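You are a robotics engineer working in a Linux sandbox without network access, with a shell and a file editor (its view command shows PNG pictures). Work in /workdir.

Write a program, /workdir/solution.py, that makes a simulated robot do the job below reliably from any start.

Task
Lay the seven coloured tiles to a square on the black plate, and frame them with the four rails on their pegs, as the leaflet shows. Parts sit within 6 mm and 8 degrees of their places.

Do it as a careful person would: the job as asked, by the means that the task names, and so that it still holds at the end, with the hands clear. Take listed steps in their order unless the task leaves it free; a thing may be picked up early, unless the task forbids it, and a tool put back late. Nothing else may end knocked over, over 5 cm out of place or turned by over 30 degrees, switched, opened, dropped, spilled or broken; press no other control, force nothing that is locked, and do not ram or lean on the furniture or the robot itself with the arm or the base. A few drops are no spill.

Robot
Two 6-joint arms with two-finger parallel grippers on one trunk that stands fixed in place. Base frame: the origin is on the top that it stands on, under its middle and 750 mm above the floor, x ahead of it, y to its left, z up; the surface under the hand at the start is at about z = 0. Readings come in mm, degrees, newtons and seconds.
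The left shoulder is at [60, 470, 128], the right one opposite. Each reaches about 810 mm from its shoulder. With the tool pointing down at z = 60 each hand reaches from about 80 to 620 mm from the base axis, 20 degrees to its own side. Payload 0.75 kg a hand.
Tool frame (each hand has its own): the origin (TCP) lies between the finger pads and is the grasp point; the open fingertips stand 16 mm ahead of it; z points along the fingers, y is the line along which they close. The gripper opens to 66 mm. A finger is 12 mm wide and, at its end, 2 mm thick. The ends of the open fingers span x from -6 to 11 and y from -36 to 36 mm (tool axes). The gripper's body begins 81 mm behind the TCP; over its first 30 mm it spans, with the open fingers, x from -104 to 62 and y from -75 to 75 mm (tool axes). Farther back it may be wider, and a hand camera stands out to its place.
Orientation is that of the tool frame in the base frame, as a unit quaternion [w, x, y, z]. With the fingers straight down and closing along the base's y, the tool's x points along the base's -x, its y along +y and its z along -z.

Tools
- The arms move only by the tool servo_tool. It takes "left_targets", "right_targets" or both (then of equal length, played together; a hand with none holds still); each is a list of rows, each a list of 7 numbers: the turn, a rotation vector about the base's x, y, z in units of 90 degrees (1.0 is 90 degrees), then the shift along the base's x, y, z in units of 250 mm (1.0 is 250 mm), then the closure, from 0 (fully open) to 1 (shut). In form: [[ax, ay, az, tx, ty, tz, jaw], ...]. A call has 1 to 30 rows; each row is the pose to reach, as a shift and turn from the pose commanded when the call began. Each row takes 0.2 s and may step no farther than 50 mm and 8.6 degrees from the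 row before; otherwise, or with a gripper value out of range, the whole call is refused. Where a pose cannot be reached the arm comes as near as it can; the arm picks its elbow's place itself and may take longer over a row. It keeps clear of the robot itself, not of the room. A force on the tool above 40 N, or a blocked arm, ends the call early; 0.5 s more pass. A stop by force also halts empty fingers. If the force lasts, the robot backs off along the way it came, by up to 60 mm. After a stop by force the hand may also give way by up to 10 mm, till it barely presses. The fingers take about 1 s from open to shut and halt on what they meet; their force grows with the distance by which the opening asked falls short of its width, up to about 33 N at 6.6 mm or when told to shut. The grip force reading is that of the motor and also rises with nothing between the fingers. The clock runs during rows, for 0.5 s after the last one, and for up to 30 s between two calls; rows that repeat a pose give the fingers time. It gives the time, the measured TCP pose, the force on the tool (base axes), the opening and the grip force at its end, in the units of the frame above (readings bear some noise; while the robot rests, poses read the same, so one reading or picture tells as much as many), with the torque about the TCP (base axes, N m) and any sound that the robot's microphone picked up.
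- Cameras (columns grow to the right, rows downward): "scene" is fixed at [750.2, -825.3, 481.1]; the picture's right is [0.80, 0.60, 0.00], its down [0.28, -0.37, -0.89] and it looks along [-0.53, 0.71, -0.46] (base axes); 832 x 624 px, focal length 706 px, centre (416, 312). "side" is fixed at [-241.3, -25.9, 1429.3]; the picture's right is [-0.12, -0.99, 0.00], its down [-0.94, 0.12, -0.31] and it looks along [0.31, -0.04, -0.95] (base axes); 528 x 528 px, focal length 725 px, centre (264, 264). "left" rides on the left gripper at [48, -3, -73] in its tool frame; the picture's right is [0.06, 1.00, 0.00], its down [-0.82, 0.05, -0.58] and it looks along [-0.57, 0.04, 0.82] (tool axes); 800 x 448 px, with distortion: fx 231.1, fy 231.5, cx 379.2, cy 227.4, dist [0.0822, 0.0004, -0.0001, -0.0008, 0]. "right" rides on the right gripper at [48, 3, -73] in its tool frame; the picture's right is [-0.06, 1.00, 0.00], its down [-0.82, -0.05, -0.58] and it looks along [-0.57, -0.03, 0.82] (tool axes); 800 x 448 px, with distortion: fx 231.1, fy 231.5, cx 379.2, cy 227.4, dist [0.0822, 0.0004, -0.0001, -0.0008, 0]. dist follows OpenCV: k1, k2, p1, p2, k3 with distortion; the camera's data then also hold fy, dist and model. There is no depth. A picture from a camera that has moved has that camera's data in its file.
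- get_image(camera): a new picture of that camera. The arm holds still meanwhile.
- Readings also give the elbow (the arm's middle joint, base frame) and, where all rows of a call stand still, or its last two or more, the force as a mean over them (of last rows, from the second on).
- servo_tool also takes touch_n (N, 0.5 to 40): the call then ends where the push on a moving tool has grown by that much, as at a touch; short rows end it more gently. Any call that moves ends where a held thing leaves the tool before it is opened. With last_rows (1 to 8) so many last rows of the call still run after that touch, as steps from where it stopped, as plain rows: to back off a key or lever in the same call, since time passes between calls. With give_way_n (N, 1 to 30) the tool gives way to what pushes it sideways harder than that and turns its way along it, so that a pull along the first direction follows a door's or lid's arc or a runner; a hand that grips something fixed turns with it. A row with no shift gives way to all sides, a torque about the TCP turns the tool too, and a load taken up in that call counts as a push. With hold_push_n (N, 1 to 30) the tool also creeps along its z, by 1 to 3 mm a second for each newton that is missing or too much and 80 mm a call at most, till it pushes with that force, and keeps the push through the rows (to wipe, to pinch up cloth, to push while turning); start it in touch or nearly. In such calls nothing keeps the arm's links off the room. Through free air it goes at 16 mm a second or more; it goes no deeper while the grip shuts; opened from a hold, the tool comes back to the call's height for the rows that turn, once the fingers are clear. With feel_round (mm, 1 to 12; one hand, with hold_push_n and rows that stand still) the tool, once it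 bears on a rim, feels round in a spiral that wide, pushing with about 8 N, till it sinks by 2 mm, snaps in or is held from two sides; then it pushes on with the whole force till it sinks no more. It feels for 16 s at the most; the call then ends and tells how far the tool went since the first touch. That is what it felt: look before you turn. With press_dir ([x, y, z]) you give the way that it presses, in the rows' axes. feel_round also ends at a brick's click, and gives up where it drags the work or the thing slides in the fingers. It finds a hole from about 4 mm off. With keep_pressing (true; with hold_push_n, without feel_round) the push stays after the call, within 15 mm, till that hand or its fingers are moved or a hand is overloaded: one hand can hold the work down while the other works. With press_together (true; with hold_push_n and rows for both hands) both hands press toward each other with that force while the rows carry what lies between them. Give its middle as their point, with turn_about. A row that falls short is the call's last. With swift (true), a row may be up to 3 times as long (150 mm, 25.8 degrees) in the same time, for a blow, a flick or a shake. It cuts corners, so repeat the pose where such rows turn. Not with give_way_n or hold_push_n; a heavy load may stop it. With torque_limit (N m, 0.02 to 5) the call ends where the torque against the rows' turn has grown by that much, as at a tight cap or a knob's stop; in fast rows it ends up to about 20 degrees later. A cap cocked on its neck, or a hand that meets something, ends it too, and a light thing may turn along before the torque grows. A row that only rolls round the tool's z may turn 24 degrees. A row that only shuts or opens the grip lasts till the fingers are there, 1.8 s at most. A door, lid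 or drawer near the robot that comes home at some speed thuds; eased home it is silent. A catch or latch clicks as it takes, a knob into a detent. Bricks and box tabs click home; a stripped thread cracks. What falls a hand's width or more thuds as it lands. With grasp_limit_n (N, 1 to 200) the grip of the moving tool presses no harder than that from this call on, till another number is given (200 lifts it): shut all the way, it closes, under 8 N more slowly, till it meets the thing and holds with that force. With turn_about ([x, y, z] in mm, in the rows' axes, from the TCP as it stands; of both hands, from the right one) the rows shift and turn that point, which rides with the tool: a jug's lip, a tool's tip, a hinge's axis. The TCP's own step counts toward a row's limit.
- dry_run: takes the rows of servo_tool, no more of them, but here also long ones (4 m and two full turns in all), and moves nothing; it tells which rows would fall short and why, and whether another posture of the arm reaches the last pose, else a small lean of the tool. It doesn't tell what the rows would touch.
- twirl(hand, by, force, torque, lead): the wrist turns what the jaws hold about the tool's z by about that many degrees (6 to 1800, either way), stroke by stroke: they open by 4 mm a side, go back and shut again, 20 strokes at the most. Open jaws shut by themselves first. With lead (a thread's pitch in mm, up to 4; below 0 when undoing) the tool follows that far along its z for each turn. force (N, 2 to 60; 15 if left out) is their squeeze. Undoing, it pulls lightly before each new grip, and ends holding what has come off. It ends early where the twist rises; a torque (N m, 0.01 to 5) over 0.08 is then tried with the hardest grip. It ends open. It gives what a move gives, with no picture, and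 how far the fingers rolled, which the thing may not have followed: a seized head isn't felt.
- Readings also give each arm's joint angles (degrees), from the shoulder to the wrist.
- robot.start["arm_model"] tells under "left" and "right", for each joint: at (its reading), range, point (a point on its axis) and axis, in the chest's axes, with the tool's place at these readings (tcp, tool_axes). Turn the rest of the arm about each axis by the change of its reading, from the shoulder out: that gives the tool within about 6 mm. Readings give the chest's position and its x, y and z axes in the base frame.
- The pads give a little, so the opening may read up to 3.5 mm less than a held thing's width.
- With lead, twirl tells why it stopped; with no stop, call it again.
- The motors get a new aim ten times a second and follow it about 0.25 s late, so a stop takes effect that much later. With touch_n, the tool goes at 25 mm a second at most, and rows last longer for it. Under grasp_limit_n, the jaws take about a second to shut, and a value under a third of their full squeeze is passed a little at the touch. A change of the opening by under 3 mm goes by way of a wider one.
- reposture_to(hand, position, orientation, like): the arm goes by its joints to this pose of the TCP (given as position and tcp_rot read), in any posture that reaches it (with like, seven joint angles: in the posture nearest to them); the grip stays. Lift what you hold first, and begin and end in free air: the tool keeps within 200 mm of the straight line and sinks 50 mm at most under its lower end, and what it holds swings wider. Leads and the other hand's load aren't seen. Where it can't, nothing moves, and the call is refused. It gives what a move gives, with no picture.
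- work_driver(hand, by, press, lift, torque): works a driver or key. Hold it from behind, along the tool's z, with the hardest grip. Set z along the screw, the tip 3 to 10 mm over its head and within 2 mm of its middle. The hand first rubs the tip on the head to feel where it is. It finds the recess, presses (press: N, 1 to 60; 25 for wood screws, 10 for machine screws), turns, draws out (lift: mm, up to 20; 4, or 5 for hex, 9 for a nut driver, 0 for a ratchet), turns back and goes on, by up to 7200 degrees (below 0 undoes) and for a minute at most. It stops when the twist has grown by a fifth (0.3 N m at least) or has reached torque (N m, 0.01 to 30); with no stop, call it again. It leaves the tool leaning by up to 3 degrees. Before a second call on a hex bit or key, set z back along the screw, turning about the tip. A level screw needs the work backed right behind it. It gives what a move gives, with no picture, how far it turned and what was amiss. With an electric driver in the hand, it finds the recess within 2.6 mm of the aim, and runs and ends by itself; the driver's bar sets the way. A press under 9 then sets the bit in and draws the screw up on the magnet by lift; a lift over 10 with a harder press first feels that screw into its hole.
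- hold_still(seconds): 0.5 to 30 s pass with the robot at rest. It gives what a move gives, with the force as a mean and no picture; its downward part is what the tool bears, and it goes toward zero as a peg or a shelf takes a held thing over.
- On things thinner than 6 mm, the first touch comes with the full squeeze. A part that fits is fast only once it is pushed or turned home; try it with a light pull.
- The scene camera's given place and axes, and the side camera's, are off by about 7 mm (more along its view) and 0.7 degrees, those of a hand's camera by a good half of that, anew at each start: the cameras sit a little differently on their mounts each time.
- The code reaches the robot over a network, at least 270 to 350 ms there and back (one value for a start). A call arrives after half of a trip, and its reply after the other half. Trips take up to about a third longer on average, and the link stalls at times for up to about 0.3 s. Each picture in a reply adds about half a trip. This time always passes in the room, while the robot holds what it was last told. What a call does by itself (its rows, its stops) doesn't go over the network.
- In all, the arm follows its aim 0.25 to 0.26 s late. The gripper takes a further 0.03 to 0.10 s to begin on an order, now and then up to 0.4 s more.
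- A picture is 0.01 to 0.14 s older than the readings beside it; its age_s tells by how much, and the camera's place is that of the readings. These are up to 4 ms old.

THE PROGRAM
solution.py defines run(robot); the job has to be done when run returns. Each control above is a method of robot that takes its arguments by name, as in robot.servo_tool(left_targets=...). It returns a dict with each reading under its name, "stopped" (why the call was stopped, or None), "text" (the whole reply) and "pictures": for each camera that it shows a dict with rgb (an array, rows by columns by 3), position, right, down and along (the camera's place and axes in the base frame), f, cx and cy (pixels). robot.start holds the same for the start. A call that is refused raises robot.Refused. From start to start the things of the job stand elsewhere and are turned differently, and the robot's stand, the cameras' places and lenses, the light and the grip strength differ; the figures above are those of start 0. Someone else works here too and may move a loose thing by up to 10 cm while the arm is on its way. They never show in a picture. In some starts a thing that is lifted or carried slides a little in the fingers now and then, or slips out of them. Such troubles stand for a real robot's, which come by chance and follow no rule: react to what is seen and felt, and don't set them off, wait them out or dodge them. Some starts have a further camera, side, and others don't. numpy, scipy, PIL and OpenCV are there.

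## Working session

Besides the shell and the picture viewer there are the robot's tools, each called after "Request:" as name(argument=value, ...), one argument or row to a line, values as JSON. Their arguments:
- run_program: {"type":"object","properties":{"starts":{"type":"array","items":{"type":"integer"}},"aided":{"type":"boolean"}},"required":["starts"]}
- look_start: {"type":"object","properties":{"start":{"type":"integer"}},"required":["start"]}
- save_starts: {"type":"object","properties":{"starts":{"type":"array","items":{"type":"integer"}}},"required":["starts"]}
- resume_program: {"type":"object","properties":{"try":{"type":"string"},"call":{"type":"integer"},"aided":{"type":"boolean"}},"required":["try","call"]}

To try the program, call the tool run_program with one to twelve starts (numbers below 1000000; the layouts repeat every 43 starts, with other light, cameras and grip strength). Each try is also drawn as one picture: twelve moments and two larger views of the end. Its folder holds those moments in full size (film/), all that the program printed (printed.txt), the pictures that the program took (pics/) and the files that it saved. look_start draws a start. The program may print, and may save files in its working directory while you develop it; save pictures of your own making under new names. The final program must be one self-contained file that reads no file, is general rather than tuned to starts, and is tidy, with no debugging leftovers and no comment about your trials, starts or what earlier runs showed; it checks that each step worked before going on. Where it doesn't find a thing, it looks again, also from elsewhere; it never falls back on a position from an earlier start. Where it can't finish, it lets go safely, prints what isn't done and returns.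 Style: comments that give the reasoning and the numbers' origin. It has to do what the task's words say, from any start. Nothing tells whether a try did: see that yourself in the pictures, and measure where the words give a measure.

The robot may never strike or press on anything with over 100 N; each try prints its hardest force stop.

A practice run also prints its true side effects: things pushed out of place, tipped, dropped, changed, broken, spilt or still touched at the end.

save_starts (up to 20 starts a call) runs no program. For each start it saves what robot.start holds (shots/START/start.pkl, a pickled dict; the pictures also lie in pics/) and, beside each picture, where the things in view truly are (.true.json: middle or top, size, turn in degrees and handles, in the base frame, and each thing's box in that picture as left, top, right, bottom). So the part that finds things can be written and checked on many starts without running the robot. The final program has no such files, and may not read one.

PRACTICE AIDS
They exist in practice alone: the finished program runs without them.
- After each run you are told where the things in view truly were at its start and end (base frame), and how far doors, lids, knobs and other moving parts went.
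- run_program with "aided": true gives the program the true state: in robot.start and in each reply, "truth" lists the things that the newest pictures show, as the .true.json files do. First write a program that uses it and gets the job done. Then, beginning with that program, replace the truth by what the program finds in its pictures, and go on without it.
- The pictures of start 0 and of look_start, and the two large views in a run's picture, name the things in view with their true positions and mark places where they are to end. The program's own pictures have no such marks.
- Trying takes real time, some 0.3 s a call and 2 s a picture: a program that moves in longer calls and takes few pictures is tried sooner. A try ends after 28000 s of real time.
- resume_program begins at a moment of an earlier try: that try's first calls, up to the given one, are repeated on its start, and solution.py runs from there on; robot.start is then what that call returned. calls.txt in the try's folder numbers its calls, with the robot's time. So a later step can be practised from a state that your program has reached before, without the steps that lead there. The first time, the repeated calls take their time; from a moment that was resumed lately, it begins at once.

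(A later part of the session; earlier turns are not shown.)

```bash
cd /workdir && cat src/p7_reach.py && cat src/p8_hands.py
```

```text
# ------------------------------------------------------- room for the hand

TRAVEL_HEIGHT = 62.0        # of the fingertips: over every part and switch, yet a short fall for a part that slips
POLE = Body(ring(36, 8), 1500, np.eye(4))


def rim_points(x0, x1, half, z):
    corners = box(x0, x1, -half, half)
    k = np.arange(0, 1, 0.1)[:, None, None]
    return at_height((corners + k * (np.roll(corners, -1, axis=0) - corners)).reshape(-1, 2), z)


# The open fingers, and the gripper's body as the task gives it, in the hand frame.
HAND_HULL = np.vstack([rim_points(-5, 5, 35, 0), rim_points(-25, 15, 58, -50), rim_points(-104, 62, 75, -97),
                       rim_points(-104, 62, 75, -127), rim_points(-115, 62, 75, -170), rim_points(-45, 45, 45, -230)])
HAND_WAIST = rim_points(-45, 45, 75, -110)       # what of it first meets the arm's own foot


def finger_room(T, gaps, bodies, shifts=np.zeros(2), sides=(-1, 1)):
    """Least distance of the fingers from low things, while the opening is anywhere between the two gaps."""
    room = np.full(shifts.shape[:-1], 20.0)
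    for side in sides:
        def section(h):
            outline = box(-TIP_HALF - 0.36 * h, TIP_HALF + 0.2 * h, gaps[0] / 2, gaps[1] / 2 + finger_thickness(h))
            return apply(T, at_height(outline * (1, side), -h))
        tip = section(0)
        for body in bodies:
            depth = body.top - tip[:, 2].min()
            if depth > -3 and norm(body.T[:2, 3] - T[:2, 3]) < 220:
                beside = gap_between(hull(np.vstack([tip, section(max(depth, 0))])), body.footprint, shifts)
                # Passing over a thing is as good as passing beside it, with a smaller margin.
                room = np.minimum(room, np.maximum(beside, -3 * depth if depth < 0 else -np.inf))
    return room


def finger_thickness(height):
    return 1.6 + 0.45 * height


class Grasp:
    """A way to hold a part, with the hand's pose in the part's frame once the fingers have closed.

    Before that it stands at approach, and each finger has play to spare. cost rates it for taking the
    part, clumsiness for laying it; where that is infinite, it only gets a part out of an awkward spot.
    """

    def __init__(self, hand, approach, width, play, cost, clumsiness=np.inf):
        self.hand, self.approach, self.width, self.cost, self.clumsiness = hand, approach, width, cost, clumsiness
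        self.opening = min(OPEN, width + 2 * play)

    def aligned(self, grip):
        """The nearest pose in the hand that flat pads allow: slid along them, or turned between them."""
        return twist(twist_of(grip @ self.hand) * (1, 0, 1, 0, 1, 0)) @ inv(self.hand)

    def doubt(self, slide, swing):
        """Covariance of the held part's pose, in its own axes, if it may have slid and swung so far."""
        R, p = self.hand[:3, :3], self.hand[:3, 3]
        change = np.block([[R, np.cross(p, R.T).T], [np.zeros((3, 3)), R]])
        return change @ np.diag([slide, 0.5, slide, 0.5 * DEG, swing * DEG, 0.6 * DEG]) ** 2 @ change.T


def grasps_of(part):
    """Across the longest side and through the centre of area: a triangle's tip meets the other pad."""
    lengths = norm(np.roll(part.outline, -1, axis=0) - part.outline, axis=1)
    across = normals(part.outline)[lengths > lengths.max() - 1][:max(1, part.folds // 2)]
    slides = {"rail": (0, 20, -20, 40, -40), "green": (0, 9, -9), "red": (0, 7, -7)}.get(part.name, (0,))
    grasps = []
    for n, slide, pitch in product(np.vstack([across, -across]), slides, (0, 12, -12, 25, -25)):
        extent = part.corners[:, :2] @ n
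        along, width = np.array([n[1], -n[0]]), np.ptp(extent)
        if part.is_rail:
            # The tips stay above the tiles beside it. Off its middle or at a slant, a rail is hard to aim.
            place, height, clumsiness = slide, 7.0, (slide / 20) ** 2 + 1.5 * (pitch / 12) ** 2
        elif pitch:
            # Only the lower corner of a slanted fingertip gets beside a tile: that goes low and to the middle.
            place, height, clumsiness = slide + 0.12 * pitch, 0.6, np.inf
        else:
            place, height, clumsiness = slide, 1.8, 0.0
        middle = n * (extent.max() + extent.min()) / 2 + place * along
        hand = hand_pose((*middle, height + TIP_HALF * abs(np.sin(pitch * DEG))),
                         np.arctan2(along[1], along[0]), pitch * DEG)
        cost = abs(slide) / 20 + abs(pitch) / 8
        grasps += [Grasp(hand, hand, width, 5.5, cost, clumsiness), Grasp(hand, hand, width, 2.2, cost + 1.5, clumsiness)]
        for sign in (1, -1):
            # Off-centre, one finger first draws the part toward the other; askew, they turn it.
            shift = min(15, (OPEN - width) / 2 - 4)
            if shift > 5:
                grasps.append(Grasp(hand, hand @ flat(0, sign * shift), width, shift + 4, cost + 2))
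            if part.is_rail:
                grasps.append(Grasp(hand, part.rolled(np.eye(4), sign * 20 * DEG) @ hand, width, 8, cost + 1))
                upright = part.rolled(np.eye(4), sign * np.pi / 2) @ raised(hand, 2)
                grasps.append(Grasp(upright, upright, RAIL_HEIGHT, 6, cost))
            else:
                askew = pose(rot_z(sign * 11 * DEG) @ hand[:3, :3], hand[:3, 3])
                grasps.append(Grasp(hand, askew, width, 6.5, cost + 3 + 2 * (width > 60)))
        if not part.is_rail:
            grasps.append(Grasp(raised(hand, 1.2), raised(hand, 1.2), width, 4, cost + 2))
    return grasps


class Planner:
    """Chooses poses and paths that the arms reach without meeting the leaflet, the trunk or themselves."""

    def __init__(self, scene):
        self.scene = scene

    def clearance(self, arm, T, load=np.zeros((0, 3))):
        """Distance of the hand, its load and the forearm from the leaflet and the trunk."""
        wrist = apply(T, (0, 0, -WRIST_TO_TCP - TCP_TO_TIP))
        forearm = wrist + np.outer((50, 100, 150), unit(arm.shoulder - wrist))
        points = apply(T, np.vstack([HAND_HULL, load]))
        return min(min(body.beyond(points).max(axis=1).min(), body.beyond(forearm).max(axis=1).min() - 45)
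                   for body in (POLE, self.scene.leaflet) if body.T is not None)

    def cost(self, arm, T, grace=0):
        """How ill the pose suits the arm, with room to come down on it; infinite where it cannot.

        grace (mm or degrees) lets a chosen pose stand when a closer look has shifted it a little.
        """
        if T[2, 2] > -0.69 or norm(T[:2, 3] - arm.shoulder[:2]) > 690 or not arm.reaches(raised(T, 55 - 10 * grace)):
            return np.inf
        q = arm.joints_for(T)
        spare = np.minimum(q - JOINT_LOW, JOINT_HIGH - q) / DEG
        clearance = self.clearance(arm, T)
        foot = norm(apply(T, HAND_WAIST)[:, :2] - arm.shoulder[:2], axis=1).min()
        if min(spare.min() - 4, clearance - 7, foot - 84, apply(T, HAND_HULL[80:])[:, 2].min() - 28) < -grace:
            return np.inf
        return 3 * ramp(spare[2], 30, 5) + ramp(spare[5], 40, 4) + 4 * ramp(clearance, 35, 5) \
            + 5 * ramp(foot, 115, 85) + 5 * ramp(abs(T[2, 1]), 0.15, 0.7)

    def route(self, arm, A, B, load):
        """Corners of the shortest clear way from A to B, round the leaflet and the trunk."""
        def brought(T, x, y, swing):
            """T at another place: turned as before, or swung along with the arm, which spares the wrist."""
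            place = np.array([x, y, T[2, 3]])
            return pose(rot_z(swing * (arm.bearing(place) - arm.bearing(T[:3, 3]))) @ T[:3, :3], place)

        ways = [[B]]
        for x, swing in product((180, 240, 300, 360), (0, 1)):
            out, back = (brought(T, x, T[1, 3], swing) for T in (A, B))
            ways += [[brought(T, x, (A[1, 3] + B[1, 3]) / 2, swing), B] for T in (A, B)]
            ways += [[out, B], [back, B], [out, back, B]]
        ways.sort(key=lambda way: sum(norm(a[:3, 3] - b[:3, 3]) + 20 for a, b in zip([A] + way, way)))

        def margins(T):
            """From the leaflet and the trunk, from the arm's own foot, and from its full stretch."""
            return np.array([self.clearance(arm, T, load), norm(T[:2, 3] - arm.shoulder[:2]) - 190,
                             30 + 10 * (arm.joints_for(T)[2] - JOINT_LOW[2]) / DEG])

        # On the way, no margin may get smaller than 30 mm, or than it is at either end.
        wanted = np.min([np.full(3, 30), margins(A), margins(B)], axis=0) - 2
        least = []
        for way in ways:
            least.append(np.min([margins(T) for a, b in zip([A] + way, way) for T in arm.line(a, b, 20)], axis=0))
            if np.all(least[-1] >= wanted):
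                return way
        best = np.min(least - wanted, axis=1).argmax()
        note("route", least[best], wanted)
        if np.any(least[best] < np.minimum(wanted, 5) - 2):
            raise Trouble(f"no clear way for the {arm.name} hand")
        return ways[best]


# ------------------------------------------------------------ single actions

class Hands:
    """Looking, picking, setting down and sliding, with one arm at a time."""

    def __init__(self, robot):
        self.arms = [Arm(robot, "left"), Arm(robot, "right")]
        self.scene = Scene()
        self.planner = Planner(self.scene)
        self.grasps = {part: grasps_of(part) for part in self.scene.parts}
        self.active = None              # the arm that is out over the table
        self.held = None                # the part in its fingers ...
        self.grasp = None               # ... how it was taken ...
        self.grip = None                # ... and that part's pose in the hand frame
        self.plate_seen = True          # whether the last picture of the plate showed it in its place

    def park(self):
        arm, self.active = self.active, None
        if arm:
            self.move(arm, hand_pose((270, 440 * arm.side, 210), -45 * DEG * arm.side))

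    def travel(self, arm, T):
        if arm is not self.active:
            self.park()
            self.active = arm
        self.move(arm, T)

    def move(self, arm, T):
        load = apply(self.grip, self.held.corners) if self.held else np.zeros((0, 3))
        start, end = (raised(X, max(0, TRAVEL_HEIGHT - X[2, 3])) for X in (arm.hand, T))
        way = self.planner.route(arm, start, end, load)
        stopped = arm.go(*([start] if start[2, 3] > arm.hand[2, 3] + 15 else []), *way, step=40)
        note("move", arm.name, T[:3, 3], yaw_of(T @ DOWN) / DEG, len(way), "miss", arm.hand[:3, 3] - end[:3, 3], stopped)
        self.feel(arm)
        if norm(arm.hand[:3, 3] - end[:3, 3]) > 12 and not stopped:
            stopped = arm.go(end)
        if stopped or norm(arm.hand[:3, 3] - end[:3, 3]) > 25:
            raise Trouble(f"the {arm.name} hand did not get where it should: {stopped}")

    def allowed(self, arm, T):
        """Near its trunk or the arm's own foot, the robot has the last word on a pose."""
        if norm(T[:2, 3]) > 175 and norm(T[:2, 3] - arm.shoulder[:2]) > 230:
            return True
        if arm is not self.active:
            self.park()
        start = hand_pose(arm.shoulder * (1, 1, 0) + (250, -200 * arm.side, 90), -40 * DEG * arm.side)
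        # Near its own body the robot only edges on, row by row: so the last stretch has many rows.
        way = [start] + arm.line(start, raised(T, 60), 150)[::-3][::-1] + [raised(T, h) for h in (45, 30, 20, 12, 10)]
        return arm.would_reach(way, [moved(T, d) for d in ((2, 2, 10), (-2, -2, 6), (2, -2, 2), (-2, 2, -1))])

    def overlook(self, point, height):
        """Pictures of a place from one side after another, the handiest first."""
        ways = []
        for arm, yaw, back in product([self.active] if self.held else self.arms,
                                      np.arange(0, 360, 30) * DEG, (15, 60, 105, 150)):
            T = hand_pose(point * (1, 1, 0) + rot_z(yaw) @ (-back, 0, height), yaw)
            ways.append((self.planner.cost(arm, raised(T, -20)) + back / 40 + 2 * (arm is not self.active)
                         + 4 * ramp(norm(T[:2, 3] - arm.shoulder[:2]), 290, 220)
                         + 4 * ramp(norm(T[:2, 3]), 200, 150), arm, yaw, T))
        taken = []
        for cost, arm, yaw, T in sorted(ways, key=lambda way: way[0]):
            if cost < 9 and all(abs(wrap(yaw - other)) > 80 * DEG for other in taken):
                taken.append(yaw)
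                self.travel(arm, T)
                yield self.look(arm)

    def look(self, arm):
        """A picture, from which the held part, the plate and the parts on it are measured anew."""
        shot, scene = arm.look(), self.scene
        self.feel(arm)
        if self.held:
            # The part may have slid in the fingers: a second, wider search shows that.
            part, prior = self.held, shot.hand @ self.grasp.aligned(self.grip)
            fits = [fit_part([shot], part, prior, self.grasp.doubt(slide, swing), reaches, lifted=True)
                    for slide, swing, reaches in ((1.5, 0.7, (6, 4, 2, 2)), (6, 10, (20, 14, 8, 4, 2, 2)))]
            T, support, _ = fits[1] if fits[1][1] > fits[0][1] + 0.1 else fits[0]
            note("  held", part.name, twist_of(self.grasp.hand @ inv(shot.hand) @ T) / [1, 1, 1, DEG, DEG, DEG], float(fits[0][1]), float(fits[1][1]), "gap", arm.gap)
            if support > 0.4:
                self.grip = inv(shot.hand) @ T
            part.T = shot.hand @ self.grip
        if norm(shot.hand[:2, 3] - scene.anchor[:2, 3]) < 130:
            self.plate_seen = scene.refit_plate(shot)
            for part in scene.parts:
                if part.laid:
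                    self.follow_up(shot, part)
        return shot

    def feel(self, arm):
        """Check that the held part is still between the fingers."""
        if self.held and arm.gap < self.grasp.width - 6:
            part, self.held, self.grasp = self.held, None, None
            part.lose(arm.hand[:3, 3])
            raise Trouble(f"{part} slipped out of the fingers")

    def follow_up(self, shot, part):
        """Update a part that lies on the plate; what the picture does not show stays as it was."""
        T = self.place_of(part)
        guess = self.scene.plate.T @ flat(*T[:2, 3], yaw_of(T), PLATE_TOP)
        fit, support, _ = fit_part([shot], part, guess, spread(1.5, 0.4, 0.3, 1.5), (6, 3, 2), self.scene.parts)
        if support > 0.6 and tilt_of(T) < 2.5 * DEG:
            part.T = fit
        note("  laid", part.name, self.offset(part), float(support))

    def place_of(self, part):
        return inv(self.scene.plate.T) @ part.T

    def offset(self, part):
        """The part's distance from its place: away, to the left, up (mm) and turned (degrees)."""
        T = self.place_of(part)
        return np.r_[T[:3, 3] - part.home[:3, 3], wrap(yaw_of(T) - yaw_of(part.home), 2 * np.pi / part.folds) / DEG]

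    def hover(self, arm, T):
        """Bring the hand over a pose on the plate, and look; someone may have moved the plate meanwhile."""
        scene = self.scene
        place = inv(scene.plate.T) @ T
        self.travel(arm, raised(T, 45))
        self.look(arm)
        if not self.plate_seen:
            self.find_plate()
            self.travel(arm, raised(scene.plate.T @ place, 45))
            self.look(arm)

    def find_plate(self):
        """Look at the plate from higher up. If it has been moved, that was by 100 mm at the most."""
        scene, shots = self.scene, []
        for shot in self.overlook(scene.anchor[:3, 3], 170):
            if self.plate_seen:
                return
            shots.append(shot)
            guess = spot_plate(shots, [part for part in scene.parts if part.laid], scene.board)
            T, _, good, wanted = catch_plate(shot, guess, spread(8, 0.6, 0.15, 3), (14, 8, 5, 3, 2))
            note("find plate", T[:2, 3], yaw_of(T) / DEG, good, wanted)
            if good > max(40, 0.6 * wanted) and norm(T[:2, 3] - scene.anchor[:2, 3]) < 120:
                scene.anchor = flat(*T[:2, 3], yaw_of(T))
                scene.set_plate(T)
                return
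        raise Trouble("the plate is not to be made out")

    def rehearse(self, arm, T, height, slant=np.zeros(3)):
        """Practise the descent in the air above T until the arm ends where it is asked to."""
        for trust in (0.9, 0.6, 0.5):
            miss = arm.land(raised(T, height), trust, slant)
            note("  rehearse", miss)
            if norm(miss) < (1.2 if trust > 0.8 else 1.8):
                break

    def descend(self, arm, T, beside, above):
        """Land on T within these tolerances; the fingers may end on something, which shows as height."""
        for _ in range(4):
            self.rehearse(arm, T, 16)
            miss = arm.land(T, 0.0)
            note("  land", miss, "force", arm.force)
            if norm(miss[:2]) < beside and miss[2] < above:
                return
        raise Trouble(f"the {arm.name} hand does not come down where it should")

    def room_for(self, part, grasp, but=()):
        """How much room the open fingers have beside other things and above the table."""
        T = part.T @ grasp.approach
        tips = apply(T, at_height(box(-TIP_HALF, TIP_HALF, -grasp.opening / 2, grasp.opening / 2), 0))
        return min(finger_room(T, (grasp.width, grasp.opening), self.scene.low_things(part, *but)),
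                   3 * tips[:, 2].min() + 3)

    def pick(self, arm, part, grasp):
        self.grasp = grasp
        room = self.room_for(part, grasp)
        arm.aim_gap(OPEN)
        self.travel(arm, raised(part.T @ grasp.approach, 55))
        shots = [self.look(arm)]
        self.confirm(part, shots)
        self.review(shots[0], part.middle, 60, but=part)
        if self.planner.cost(arm, part.T @ grasp.approach, 3) == np.inf or self.room_for(part, grasp) < min(room - 1, 0.5):
            raise Trouble(f"seen from close by, {part} needs another grasp")
        arm.aim_gap(grasp.opening)
        arm.land(raised(part.T @ grasp.approach, 22), 1.0)
        self.confirm(part, shots[:int(tilt_of(part.T) > 2 * DEG)] + [self.look(arm)])
        self.descend(arm, part.T @ grasp.approach, np.clip((grasp.opening - grasp.width) / 2 - 0.4, 1.3, 2.5), 1.8)
        grip = inv(arm.hand @ inv(grasp.approach) @ grasp.hand) @ part.T
        arm.relax()
        arm.set_gap(0)
        note("  closed", arm.gap, float(grasp.width))
        if not -3.8 < arm.gap - grasp.width < 2:        # the pads give by up to 3.5 mm
            arm.set_gap(grasp.opening)
            raise Trouble(f"the fingers did not close on {part}")
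        self.held, self.grip, part.laid = part, grasp.aligned(grip), False
        arm.rise(45)
        self.look(arm)

    def review(self, shot, point, radius, but=None):
        """Measure the loose parts round a point again, as far as this picture shows them well."""
        for part in self.scene.parts:
            if part.T is not None and part is not but and not part.laid and outside(point, part.footprint) < radius:
                self.scene.measure(part, [shot], part.T, (9, 6, 4, 2, 2), least=0.7)

    def confirm(self, part, shots):
        """Measure a part from close by, just before it is taken."""
        if not self.scene.measure(part, shots, part.T, (14, 8, 4, 2, 2)):
            part.lose()
            self.grasp = None
            raise Trouble(f"{part} is no longer where it was")

    def release(self, arm, play):
        """Open by so much on each side, and go up with the fingers still that close."""
        arm.relax()
        note("  release", float(play), "tips", (inv(self.scene.plate.T) @ arm.hand)[:3, 3])
        arm.set_gap(min(OPEN, arm.gap + 1.3 + 2 * play))
        note("  released", arm.gap, "tips", (inv(self.scene.plate.T) @ arm.hand)[:3, 3])
        part, self.held, self.grasp = self.held, None, None
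        part.T = arm.hand @ self.grip
        arm.rise(45)
        arm.aim_gap(OPEN)

    def set_down(self, arm, T):
        """Leave the held part at a free place."""
        part = self.held
        self.travel(arm, raised(T @ inv(self.grip), 45))
        self.look(arm)
        hand = T @ inv(self.grip)
        arm.land(raised(hand, 16), 1.0)
        miss = arm.land(raised(hand, 0.5), 0.0)
        note("  set down", miss)
        self.feel(arm)
        self.release(arm, 5)
        part.T = part.resting(part.T, self.scene.floor_at(T[:2, 3]), 0)

    def push(self, arm, tip, stroke):
        """Set the shut fingers down and open them, so that one of them pushes a tile along.

        The jaws move far more exactly than the arm does. stroke(hand) gives the opening that brings
        the finger to its goal from where the hand has really come to rest; poses are in the plate frame.
        """
        plate = self.scene.plate
        arm.aim_gap(0)
        self.hover(arm, plate.T @ tip)
        arm.land(raised(plate.T @ tip, 20), 1.0)
        self.descend(arm, plate.T @ tip, 2.0, 1.3)
        arm.relax()
        hand = inv(plate.T) @ arm.hand
        arm.set_gap(stroke(hand))
        note("  pushed", float(stroke(hand)), arm.gap, "height", hand[2, 3] - PLATE_TOP, "gave", (inv(plate.T) @ arm.hand - hand)[:3, 3], "force", arm.force)
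        arm.set_gap(0)
        arm.rise(45)
        arm.aim_gap(OPEN)
```

```bash
cd /workdir && cat src/p9_eyes.py && cat src/pb_job.py
```

```text
# ------------------------------------------------------- looking and finding

def view_pose(target, yaw, pitch, roll, distance):
    """A hand pose that has the target in the clear part of the picture, above the fingers."""
    T = hand_pose((0, 0, 0), yaw, pitch, roll)
    return moved(T, target - apply(T, (45.0, 0, -94) + distance * np.array([-0.17, 0, 0.985])))


class Eyes(Hands):
    """Getting to know the table at the start, finding parts again, and checking those that are laid."""

    def get_to_know(self):
        """Look over the table with both hands, and calibrate them on their fingers and the plate."""
        scene, shots = self.scene, []
        for arm in self.arms:
            self.active = arm
            self.park()
        for arm in self.arms:
            own = self.sweep(arm)
            self.travel(arm, hand_pose((200, 260 * arm.side, 160), -90 * DEG * arm.side, -20 * DEG))
            arm.set_gap(16)
            arm.mount = find_mount(own + [arm.look()], arm.mount)
            arm.tint = np.median([shot.table / shot.table[1] for shot in own], axis=0) * TABLE_COLOUR[1] / TABLE_COLOUR
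            arm.aim_gap(OPEN)
            shots += own
        for shot in shots:
            shot.update()
        plate = spot_plate([shot for shot in shots if abs(shot.hand[1, 3]) < 300])
        views = []
        for arm in self.arms[::-1]:
            plate = self.calibrate_arm(arm, plate, views)
        shots += [shot for shot, _, _ in views]
        for shot in shots:
            shot.update()
        scene.anchor = plate
        scene.set_plate(plate)
        scene.find_leaflet(shots)
        scene.survey(shots)
        for arm in self.arms[::-1]:
            self.touch_plate(arm)
        keep(self)

    def touch_plate(self, arm):
        """The pictures leave the fingers' length open by a millimetre or two: a touch on the plate tells it."""
        scene = self.scene
        spots = [scene.plate.T @ hand_pose((x, y, PLATE_TOP), yaw * DEG)
                 for x, y, yaw in product((-70, -30, 10), (-75, -30, 10, 50), range(0, 360, 45))]
        spots = [T for T in spots if finger_room(T, (0, 0), scene.low_things(scene.plate, scene.board)) > 10]
        # From there the camera should look across the plate, as it will at work.
        spot = min(spots, key=lambda T: self.planner.cost(arm, T) + norm(apply(T, (-30, 0, 0)) - scene.plate.middle) / 30)
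        place = inv(scene.plate.T) @ spot
        arm.aim_gap(0)
        self.hover(arm, spot)
        spot = scene.plate.T @ place
        for height in (20, 6):
            arm.land(raised(spot, height), 0.9)
        arm.go(raised(spot, -3.5), step=1.5, trust=0.0)         # presses with about 10 N
        length = arm.hand[2, 3] - spot[2, 3]
        note("touch", arm.name, place[:2, 3], yaw_of(place @ DOWN) / DEG, float(length), arm.force)
        arm.rise(45)
        arm.aim_gap(OPEN)
        if -2 < length < 3.5:
            arm.lengthen(length)

    def sweep(self, arm):
        """Pictures of this arm's half of the table, from well above all that stands on it."""
        shots = []
        arm.aim_gap(OPEN)
        for y, pitch in ((480, 0), (360, 0), (240, 0), (120, 0), (100, 24)):
            self.travel(arm, hand_pose((290, y * arm.side, 205 - 1.2 * pitch), -90 * DEG * arm.side, pitch * DEG))
            shots.append(arm.look())
        return shots

    def calibrate_arm(self, arm, plate, views):
        """Add this arm's views of the plate, from many sides, and refit its errors after each."""
        toward = unit((plate[:3, 3] - arm.shoulder) * (1, 1, 0))
        before, misses = len(views), np.zeros(1)
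        for yaw, pitch, roll, distance in ((0, 15, 0, 290), (55, 10, 20, 260), (100, -10, 25, 230), (25, 10, 0, 190),
                                           (-55, 10, -20, 260), (-100, -10, -25, 230)):
            T = view_pose(plate[:3, 3], arm.bearing(plate[:3, 3]) + yaw * DEG, pitch * DEG, roll * DEG, distance)
            places = (moved(T, -k * toward) for k in range(0, 200, 5))
            # The leaflet, not yet measured, stands behind the plate: the hand stays short of the plate's middle.
            T = next((T for T in places if self.planner.cost(arm, raised(T, -20)) < 7
                      and T[0, 3] < plate[0, 3] + 10), None)
            if T is None:
                continue
            self.travel(arm, T)
            shot = arm.look()
            rough = len(views) < before + 2
            guess, reaches = (spot_plate([shot]), (24, 14, 8, 5, 3, 2)) if rough else (plate, (10, 6, 3, 2))
            seen, information, good, _ = catch_plate(shot, guess, spread(15, 15, 5, 5), reaches)
            note(arm.name, yaw, "n", good, twist_of(inv(plate) @ seen) / [1, 1, 1, DEG, DEG, DEG])
            if good > 50:
                views.append((shot, inv(shot.camera) @ seen, information))
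                plate, misses = calibrate(self.arms, views, plate)
        while misses.max() > 4 and len(views) > before:         # sound views miss by about 1
            del views[misses.argmax()]
            plate, misses = calibrate(self.arms, views, plate) if views else (plate, np.zeros(1))
        note("calibrated", arm.name, misses, arm.errors / np.r_[[DEG] * 6, [1] * 6, [DEG] * 3])
        if len(views) < before + 4:
            raise Trouble(f"the {arm.name} camera's views of the plate do not agree")
        return plate

    def search(self, part):
        """Look for a missing part round its last place, then over the whole table, then spot by spot."""
        scene = self.scene

        def look_at(point, height):
            if part.T is None and point is not None:
                shots = self.examine(point, height)
                if shots:
                    scene.spot(part, scene.views(shots, scene.grid, 16 if part.is_rail else 8), scene.grid)

        look_at(part.hint, 130)
        look_at(part.hint, 85)
        if part.T is None:
            scene.survey([shot for arm in self.arms for shot in self.sweep(arm)])
        look_at(part.hint, 85)
        for y, x in product(range(-390, 391, 130), (110, 240, 370, 500)):
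            look_at(np.array([x, y, 0.0]), 110)
        if part.T is None:
            raise Trouble(f"{part} is nowhere to be seen")
        part.laid = self.in_place(part)

    def examine(self, point, height):
        """Close pictures of a place from two sides; the loose parts there are measured anew."""
        shots = list(islice(self.overlook(point, height), 2))
        for shot in shots:
            self.review(shot, point, 120)
        return shots

    def lies_flat(self, part):
        return abs(self.offset(part)[2]) < 2.3 and tilt_of(self.place_of(part)) < 2.5 * DEG

    def in_place(self, part):
        """Whether a rail sits on its pegs, or a tile can be slid home; its edge may still ride on a neighbour."""
        if part.is_rail:
            part.home = min(RAIL_HOMES, key=lambda home: norm(home[:2, 3] - self.place_of(part)[:2, 3]))
        x, y, z, yaw = self.offset(part)
        if part.is_rail:
            return bool(np.hypot(x, y) < 3 and abs(yaw) < 3 and self.lies_flat(part))
        return bool(np.hypot(x, y) < 17 and abs(yaw) < 15 and abs(z) < 4 and tilt_of(part.T) < 12 * DEG)

    def inspect(self):
        """Measure the laid parts from two sides or more, which also shows if one rides on another."""
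        scene, shots, cameras = self.scene, [], []
        unsure = laid = [part for part in scene.parts if part.laid]
        for shot in self.overlook(scene.anchor[:3, 3], 105):
            if not self.plate_seen:
                before = scene.anchor
                self.find_plate()
                if norm(scene.anchor[:2, 3] - before[:2, 3]) > 5:
                    return self.inspect()
                continue
            # Pictures from different postures agree best if each is referred to the plate that it shows.
            shots.append(shot)
            cameras.append(inv(scene.plate.T) @ shot.camera)
            scene.set_plate(scene.anchor)
            for view, camera in zip(shots, cameras):
                view.camera = scene.anchor @ camera
            if len(shots) > 1:
                unsure = [part for part in unsure if not scene.measure(part, shots, part.T, (9, 6, 4, 2, 2), 0.6)]
                if not unsure:
                    break
        for part in laid:
            note("  inspected", part.name, self.offset(part), tilt_of(part.T) / DEG, part in unsure)
            part.laid = self.in_place(part)
            if part in unsure and not covers(shots, part, scene.parts):
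                part.lose()
        if not all(part.laid for part in laid):
            raise Trouble(" and ".join(str(part) for part in laid if not part.laid) + " left the proper place")


# ------------------------------------------------------------------- the job

SNUG = (1.0, -1.0)      # pushed into the first two rails' corner, the square lies that far (away, left) off centre
# Until the last tile is in, each waits this far from its place, so that the next one
# finds a gap of 2 mm or more on every side. The pegs leave 5.4 mm for that.
WAITING = {"pink": (1.0, 3.2), "blue": SNUG, "yellow": (-0.4, 2.6), "orange": (-1.8, -0.2),
           "red": (-4.0, 0.2), "purple": (-3.6, 3.6), "green": (-1.2, 1.2)}
LETTING_GO = 1.5        # each finger's way on release; for less, the jaws would first open wider
FAULTS = (Trouble, np.linalg.LinAlgError)


class Job(Fetcher):

    def hand_for(self, T):
        """The hand's pose that has the held part at T of the plate frame, as it now sits in the fingers."""
        hand = self.scene.plate.T @ T @ inv(self.grip)
        if self.planner.cost(self.active, hand, 3) == np.inf:
            raise Trouble(f"{self.held} has slid too far in the fingers")
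        return hand

    def open_side(self, rail):
        """The way in which the rail gets away from the rails that it would touch in its place."""
        away = np.zeros(3)
        for other in self.scene.rails:
            along, across, _ = apply(inv(rail.home), other.home[:3, 3])
            if other.laid and across < 100:
                away += (1, 0, 0) if along < 0 else (0, -1, 0)
        return (self.scene.plate.T @ rail.home)[:3, :3] @ away

    def lay_rail(self, rail):
        arm, end = self.fetch(rail, rail.home)
        entry = PEG_TOP - PLATE_TOP + 0.5
        # A rail clears its neighbours by half a millimetre and meets them before it meets the pegs.
        # So it comes in at a slant; once it is beside them, they only guide it.
        slant = 0.45 * self.open_side(rail)
        self.hover(arm, self.hand_for(end))
        # The pegs' bevels catch an error of a millimetre. Feeling round would drag the loose plate
        # along, so a miss is tried anew: as measured at first, then a little to each side.
        for shift in np.vstack([np.zeros((3, 2)), ring(0.9, 4), ring(1.5, 5)]):
            arm.land(self.hand_for(raised(end, entry + 13)), 1.0, slant)
            self.look(arm)
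            seat = self.hand_for(moved(end, (*shift, 0)))
            self.rehearse(arm, raised(seat, entry), 8, slant)
            miss = arm.land(raised(seat, entry), 0.0, slant)
            note("  entry", shift, miss, arm.force)
            if norm(miss[:2]) > 1.4 or miss[2] > 2.8:
                continue
            # Only a rail that has begun to sink is pressed further: on a peg's head it would swing in the fingers.
            for height, reached in ((3.0, 6.0), (-2.0, 2.0)):
                arm.go(raised(seat, height), step=2.0, trust=0.0)
                note("  seat", height, arm.hand[:3, 3] - seat[:3, 3], arm.force)
                if arm.hand[2, 3] - seat[2, 3] > reached:
                    break
            else:
                self.look(arm)
                note("  seated", self.offset(rail), tilt_of(inv(self.scene.plate.T) @ rail.T) / DEG)
                if self.in_place(rail):
                    self.release(arm, 4)
                    rail.T, rail.laid = self.scene.plate.T @ end, True
                    return
        raise Trouble("a rail does not go onto its pegs")

    def mounted(self, home):
        return any(rail.laid and np.allclose(rail.home, home) for rail in self.scene.rails)

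    def mount_rail(self, home):
        """Lay the handiest loose rail at this place."""
        loose = [rail for rail in self.scene.rails if not rail.laid]
        for rail in loose:
            rail.home = home

        def effort(rail):
            direct = self.direct_ways(rail, self.ways_to_take(rail), home)
            return min([self.effort(rail) + 8] + [way[0] for way in direct]) + 20 * len(self.scene.lying_on(rail))

        self.lay_rail(min(loose, key=effort))
        self.inspect()
        keep(self)

    def staging(self, part, goal):
        """The pose nearest to the goal at which there is room to let go of the held tile; both in the plate frame."""
        scene, width = self.scene, self.grasp.width
        others = scene.low_things(part, scene.plate, scene.board)
        goal = scene.plate.T @ goal
        shifts = Grid(-14, 14.1, -14, 14.1, 0.25).points
        outline = hull(apply(goal, part.corners))
        room = np.min([gap_between(outline, body.footprint, shifts) for body in others], axis=0)
        tips = apply(inv(self.grip), at_height(box(-TIP_HALF, TIP_HALF, -width / 2, width / 2), 0))[:, 2].min()
        ways = []
        # Lower is gentler. Where it is tight, the fingertips stay above the tiles, or above the pegs as well.
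        for least in (1.5, TILE_HEIGHT + 1.7, PEG_TOP - PLATE_TOP + 1.5):
            height = max(1.2, least - tips)
            fingers = finger_room(raised(goal, height) @ inv(self.grip), (width, width + 2 * LETTING_GO), others, shifts)
            cost = 0.05 * norm(shifts, axis=-1) + 0.05 * height + 60 * ramp(np.minimum(room, fingers), 2.5, -7.5) ** 2
            i = np.unravel_index(cost.argmin(), cost.shape)
            ways.append((cost[i], moved(goal, (*shifts[i], height))))
            note("  staging", float(height), shifts[i], "room", float(room[i]), float(fingers[i]), float(cost[i]))
        return inv(scene.plate.T) @ cheapest(ways)[0][1]

    def lay_tile(self, part):
        scene = self.scene
        # Pink is pushed at a slant, so it starts as far to the left as it has to stay off the rail.
        shift = (-8.0, 11.5) if part.name == "pink" else WAITING[part.name]
        arm, end = self.fetch(part, moved(part.home, (*shift, 0)))
        others, width = scene.low_things(part, scene.plate, scene.board), self.grasp.width
        self.hover(arm, self.hand_for(end))
        for attempt in range(6):
            arm.land(raised(self.hand_for(self.staging(part, end)), 16), 1.0)
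            self.look(arm)
            T = self.hand_for(self.staging(part, end))
            self.rehearse(arm, T, 12)
            miss = arm.land(T, 0.0)
            self.feel(arm)
            part.T = arm.hand @ self.grip
            room = min(gap_between(part.footprint, body.footprint) for body in others)
            fingers = finger_room(arm.hand, (width, width + 2 * LETTING_GO), others)
            note("  land", miss, "room", float(room), float(fingers), self.offset(part), "force", arm.force)
            if norm(miss[:2]) < 2.5 and miss[2] < 2 and min(room, fingers) > 0.9 - 0.2 * attempt:
                self.release(arm, LETTING_GO)
                part.T, part.laid = part.resting(part.T, PLATE_TOP, 0), True
                return self.inspect()
        raise Trouble(f"{part} does not come down clear of its neighbours")

    def pushes(self, goals, tolerance):
        """(part, goal, side) for each push that would bring a tile nearer to its goal, the longest first."""
        found = []
        for part, shift in goals.items():
            goal = min(part.alike(moved(part.home, (*shift, 0))), key=lambda G: abs(yaw_of(inv(G) @ self.place_of(part))))
            for i, n in enumerate(part.normals[:-2]):
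                ends = at_height(part.outline[[i, (i + 1) % len(part.outline)]], 0)
                out = apply(inv(goal) @ self.place_of(part), 0.85 * ends + 0.15 * ends[::-1]) @ n - part.offsets[i]
                if out.max() > tolerance and out.mean() > 0:
                    found.append((-out.max(), part, goal, i))
        return [way[1:] for way in cheapest(found)]

    def nudge(self, part, goal, i, beyond):
        """Push side i of the tile to where it belongs, and that much beyond. False if no finger fits in."""
        scene = self.scene
        error = inv(goal) @ self.place_of(part)
        n, height = part.normals[i], 2.6
        along = np.cross((0, 0, 1), n)
        ends = at_height(part.outline[[i, (i + 1) % len(part.outline)]], 0) @ along
        direction = -goal[:3, :3] @ n
        # A push through the middle squares the tile up. If it is too short for that, the end that stands out
        # is pushed: the farther off the middle, the more the tile turns (its radius of gyration is about 18 mm).
        askew = yaw_of(error)
        best = -np.sign(askew) * min(18 ** 2 * abs(askew) / max(error[:3, 3] @ n + beyond, 0.3), 30)
        others = scene.low_things(part, scene.plate, scene.board)
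        ways = []
        for slide, flip in product(np.arange(-36, 37, 1.5), (0, np.pi)):
            if ends[0] + 7 < slide < ends[1] - 7:
                point = n * part.offsets[i] + slide * along
                out = apply(error, point) @ n - part.offsets[i]
                back = out + 3.0 + finger_thickness(TILE_HEIGHT - height)
                lift = 0 if self.lies_flat(part) else max(apply(error, point)[2], 0)      # where it rides on a neighbour
                tip = goal @ hand_pose(point + back * n + (0, 0, height + lift), np.arctan2(along[1], along[0]) + flip)
                gap, front, T = 2 * (out + 3.0 + beyond), int(np.sign(tip[:3, 1] @ direction)), scene.plate.T @ tip
                # The pushing finger may meet other tiles at the very end of its way, and move them too.
                room = min(finger_room(T, (0, gap + 2), others, sides=(-front,)),
                           finger_room(T, (0, gap - 2 * beyond - 3), others, sides=(front,)))
                ways += [(self.planner.cost(arm, T) + abs(slide - best) / 4 + ramp(room, 3, 1) + (arm is not self.active)
                          + abs(yaw_of(inv(T) @ arm.hand)) / 4, arm, tip, lift, slide) for arm in self.arms if room > 1.2]
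        if not cheapest(ways):
            return False

        def stroke(hand):
            T = inv(goal) @ hand
            return 2 * (T[:3, 3] @ n - part.offsets[i] - finger_thickness(TILE_HEIGHT + lift - T[2, 3]) + beyond)

        _, arm, tip, lift, slide = cheapest(ways)[0]
        note("nudge", part.name, i, arm.name, float(cheapest(ways)[0][0]), float(beyond), "at", float(slide), "from", self.offset(part))
        self.push(arm, tip, stroke)
        part.T = moved(part.T, scene.plate.T[:3, :3] @ direction * max(error[:3, 3] @ n, 0))
        return True

    def tidy(self, goals, tolerance, rounds):
        """Slide laid tiles to their goals. Where they end against the rails, they are pushed firmly."""
        done = []
        for _ in range(rounds):
            for part, goal, i in self.pushes(goals, tolerance):
                firm, again = goals[part] == SNUG, done.count((part, i))
                if again < 2 and self.nudge(part, goal, i, 1.2 * firm + 0.6 * again):
                    done.append((part, i))
                    self.inspect()
                    break
            else:
                break
        for part in goals:
            if not self.lies_flat(part):
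                part.laid = False
                raise Trouble(f"{part} does not lie flat")

    def overhang(self, home):
        """How far the tiles reach into a rail's place."""
        corners = np.vstack([apply(inv(home) @ self.place_of(part), part.corners) for part in self.scene.tiles.values()])
        return RAIL_HALF[1] - corners[:, 1].min()

    def build(self):
        """The leaflet's steps in order; what is done already is passed over."""
        scene, goals = self.scene, {}
        for part in scene.parts:
            if part.T is None:
                self.search(part)
        for home in RAIL_HOMES[:2]:
            if not self.mounted(home):
                self.mount_rail(home)
        for name, part in scene.tiles.items():
            if not part.laid:
                self.tidy(goals, 1.3, 6)
                keep(self)
                self.lay_tile(part)
                keep(self)
            goals[part] = WAITING[name]
            if name == "blue":
                goals[scene.tiles["pink"]] = SNUG
        for home in RAIL_HOMES[2:]:
            if not self.mounted(home):
                wide = any(self.overhang(place) > -0.4 for place in RAIL_HOMES if not self.mounted(place))
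                self.tidy(dict.fromkeys(goals, SNUG), 0.8 if wide else 4, 12)
                note("overhang", [round(float(self.overhang(h)), 2) for h in RAIL_HOMES])
                keep(self)
                if self.overhang(home) > 0.6:       # the play of the rail's holes
                    raise Trouble("the tiles do not close up enough for the last rails")
                self.mount_rail(home)

    def not_done(self):
        """The parts that are not within the task's 6 mm and 8 degrees."""
        return [part for part in self.scene.parts
                if not (part.laid and norm(self.offset(part)[:3]) < 6 and abs(self.offset(part)[3]) < 8)]

    def recover(self):
        """Get the hand up and empty after a step that went wrong; its grasp is less liked from now on."""
        arm = self.active
        if self.grasp:
            self.grasp.cost += 1.5
        if arm:
            arm.rise(max(TRAVEL_HEIGHT - arm.hand[2, 3], 12))
            if self.held:
                self.look(arm)
                self.set_down(arm, self.free_place(arm, self.held, inv(self.grip)))
            arm.set_gap(OPEN)
        self.grasp = None

    def let_go(self):
        """The last resort: lower what is held until it touches, and leave it there."""
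        arm = self.active
        if self.held:
            arm.go(raised(arm.hand, -arm.hand[2, 3]), step=10, touch_n=10)
            self.release(arm, 5)

    def work(self, refused):
        """Go on after each trouble from where things then stand, until one and the same keeps coming back."""
        troubles = []
        while len(troubles) < 30 and max(map(troubles.count, troubles), default=0) < 6:
            try:
                if troubles:
                    self.recover()
                if self.scene.anchor is None:
                    self.get_to_know()
                if any(part.laid for part in self.scene.parts):
                    self.inspect()
                self.build()
                break
            except (*FAULTS, refused) as trouble:
                print(f"Looking again, since {trouble}.")
                note("TROUBLE", trouble)
                troubles.append(str(trouble))
        for step in (self.recover, self.let_go, self.park):
            try:
                step()
            except (*FAULTS, refused) as trouble:
                print(f"While getting clear: {trouble}.")


def run(robot):
    job = Job(robot)
    job.work(robot.Refused)
    missing = job.not_done()
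    print("Not in place: " + ", ".join(map(str, missing)) + "." if missing else "The square is laid and framed.")
```

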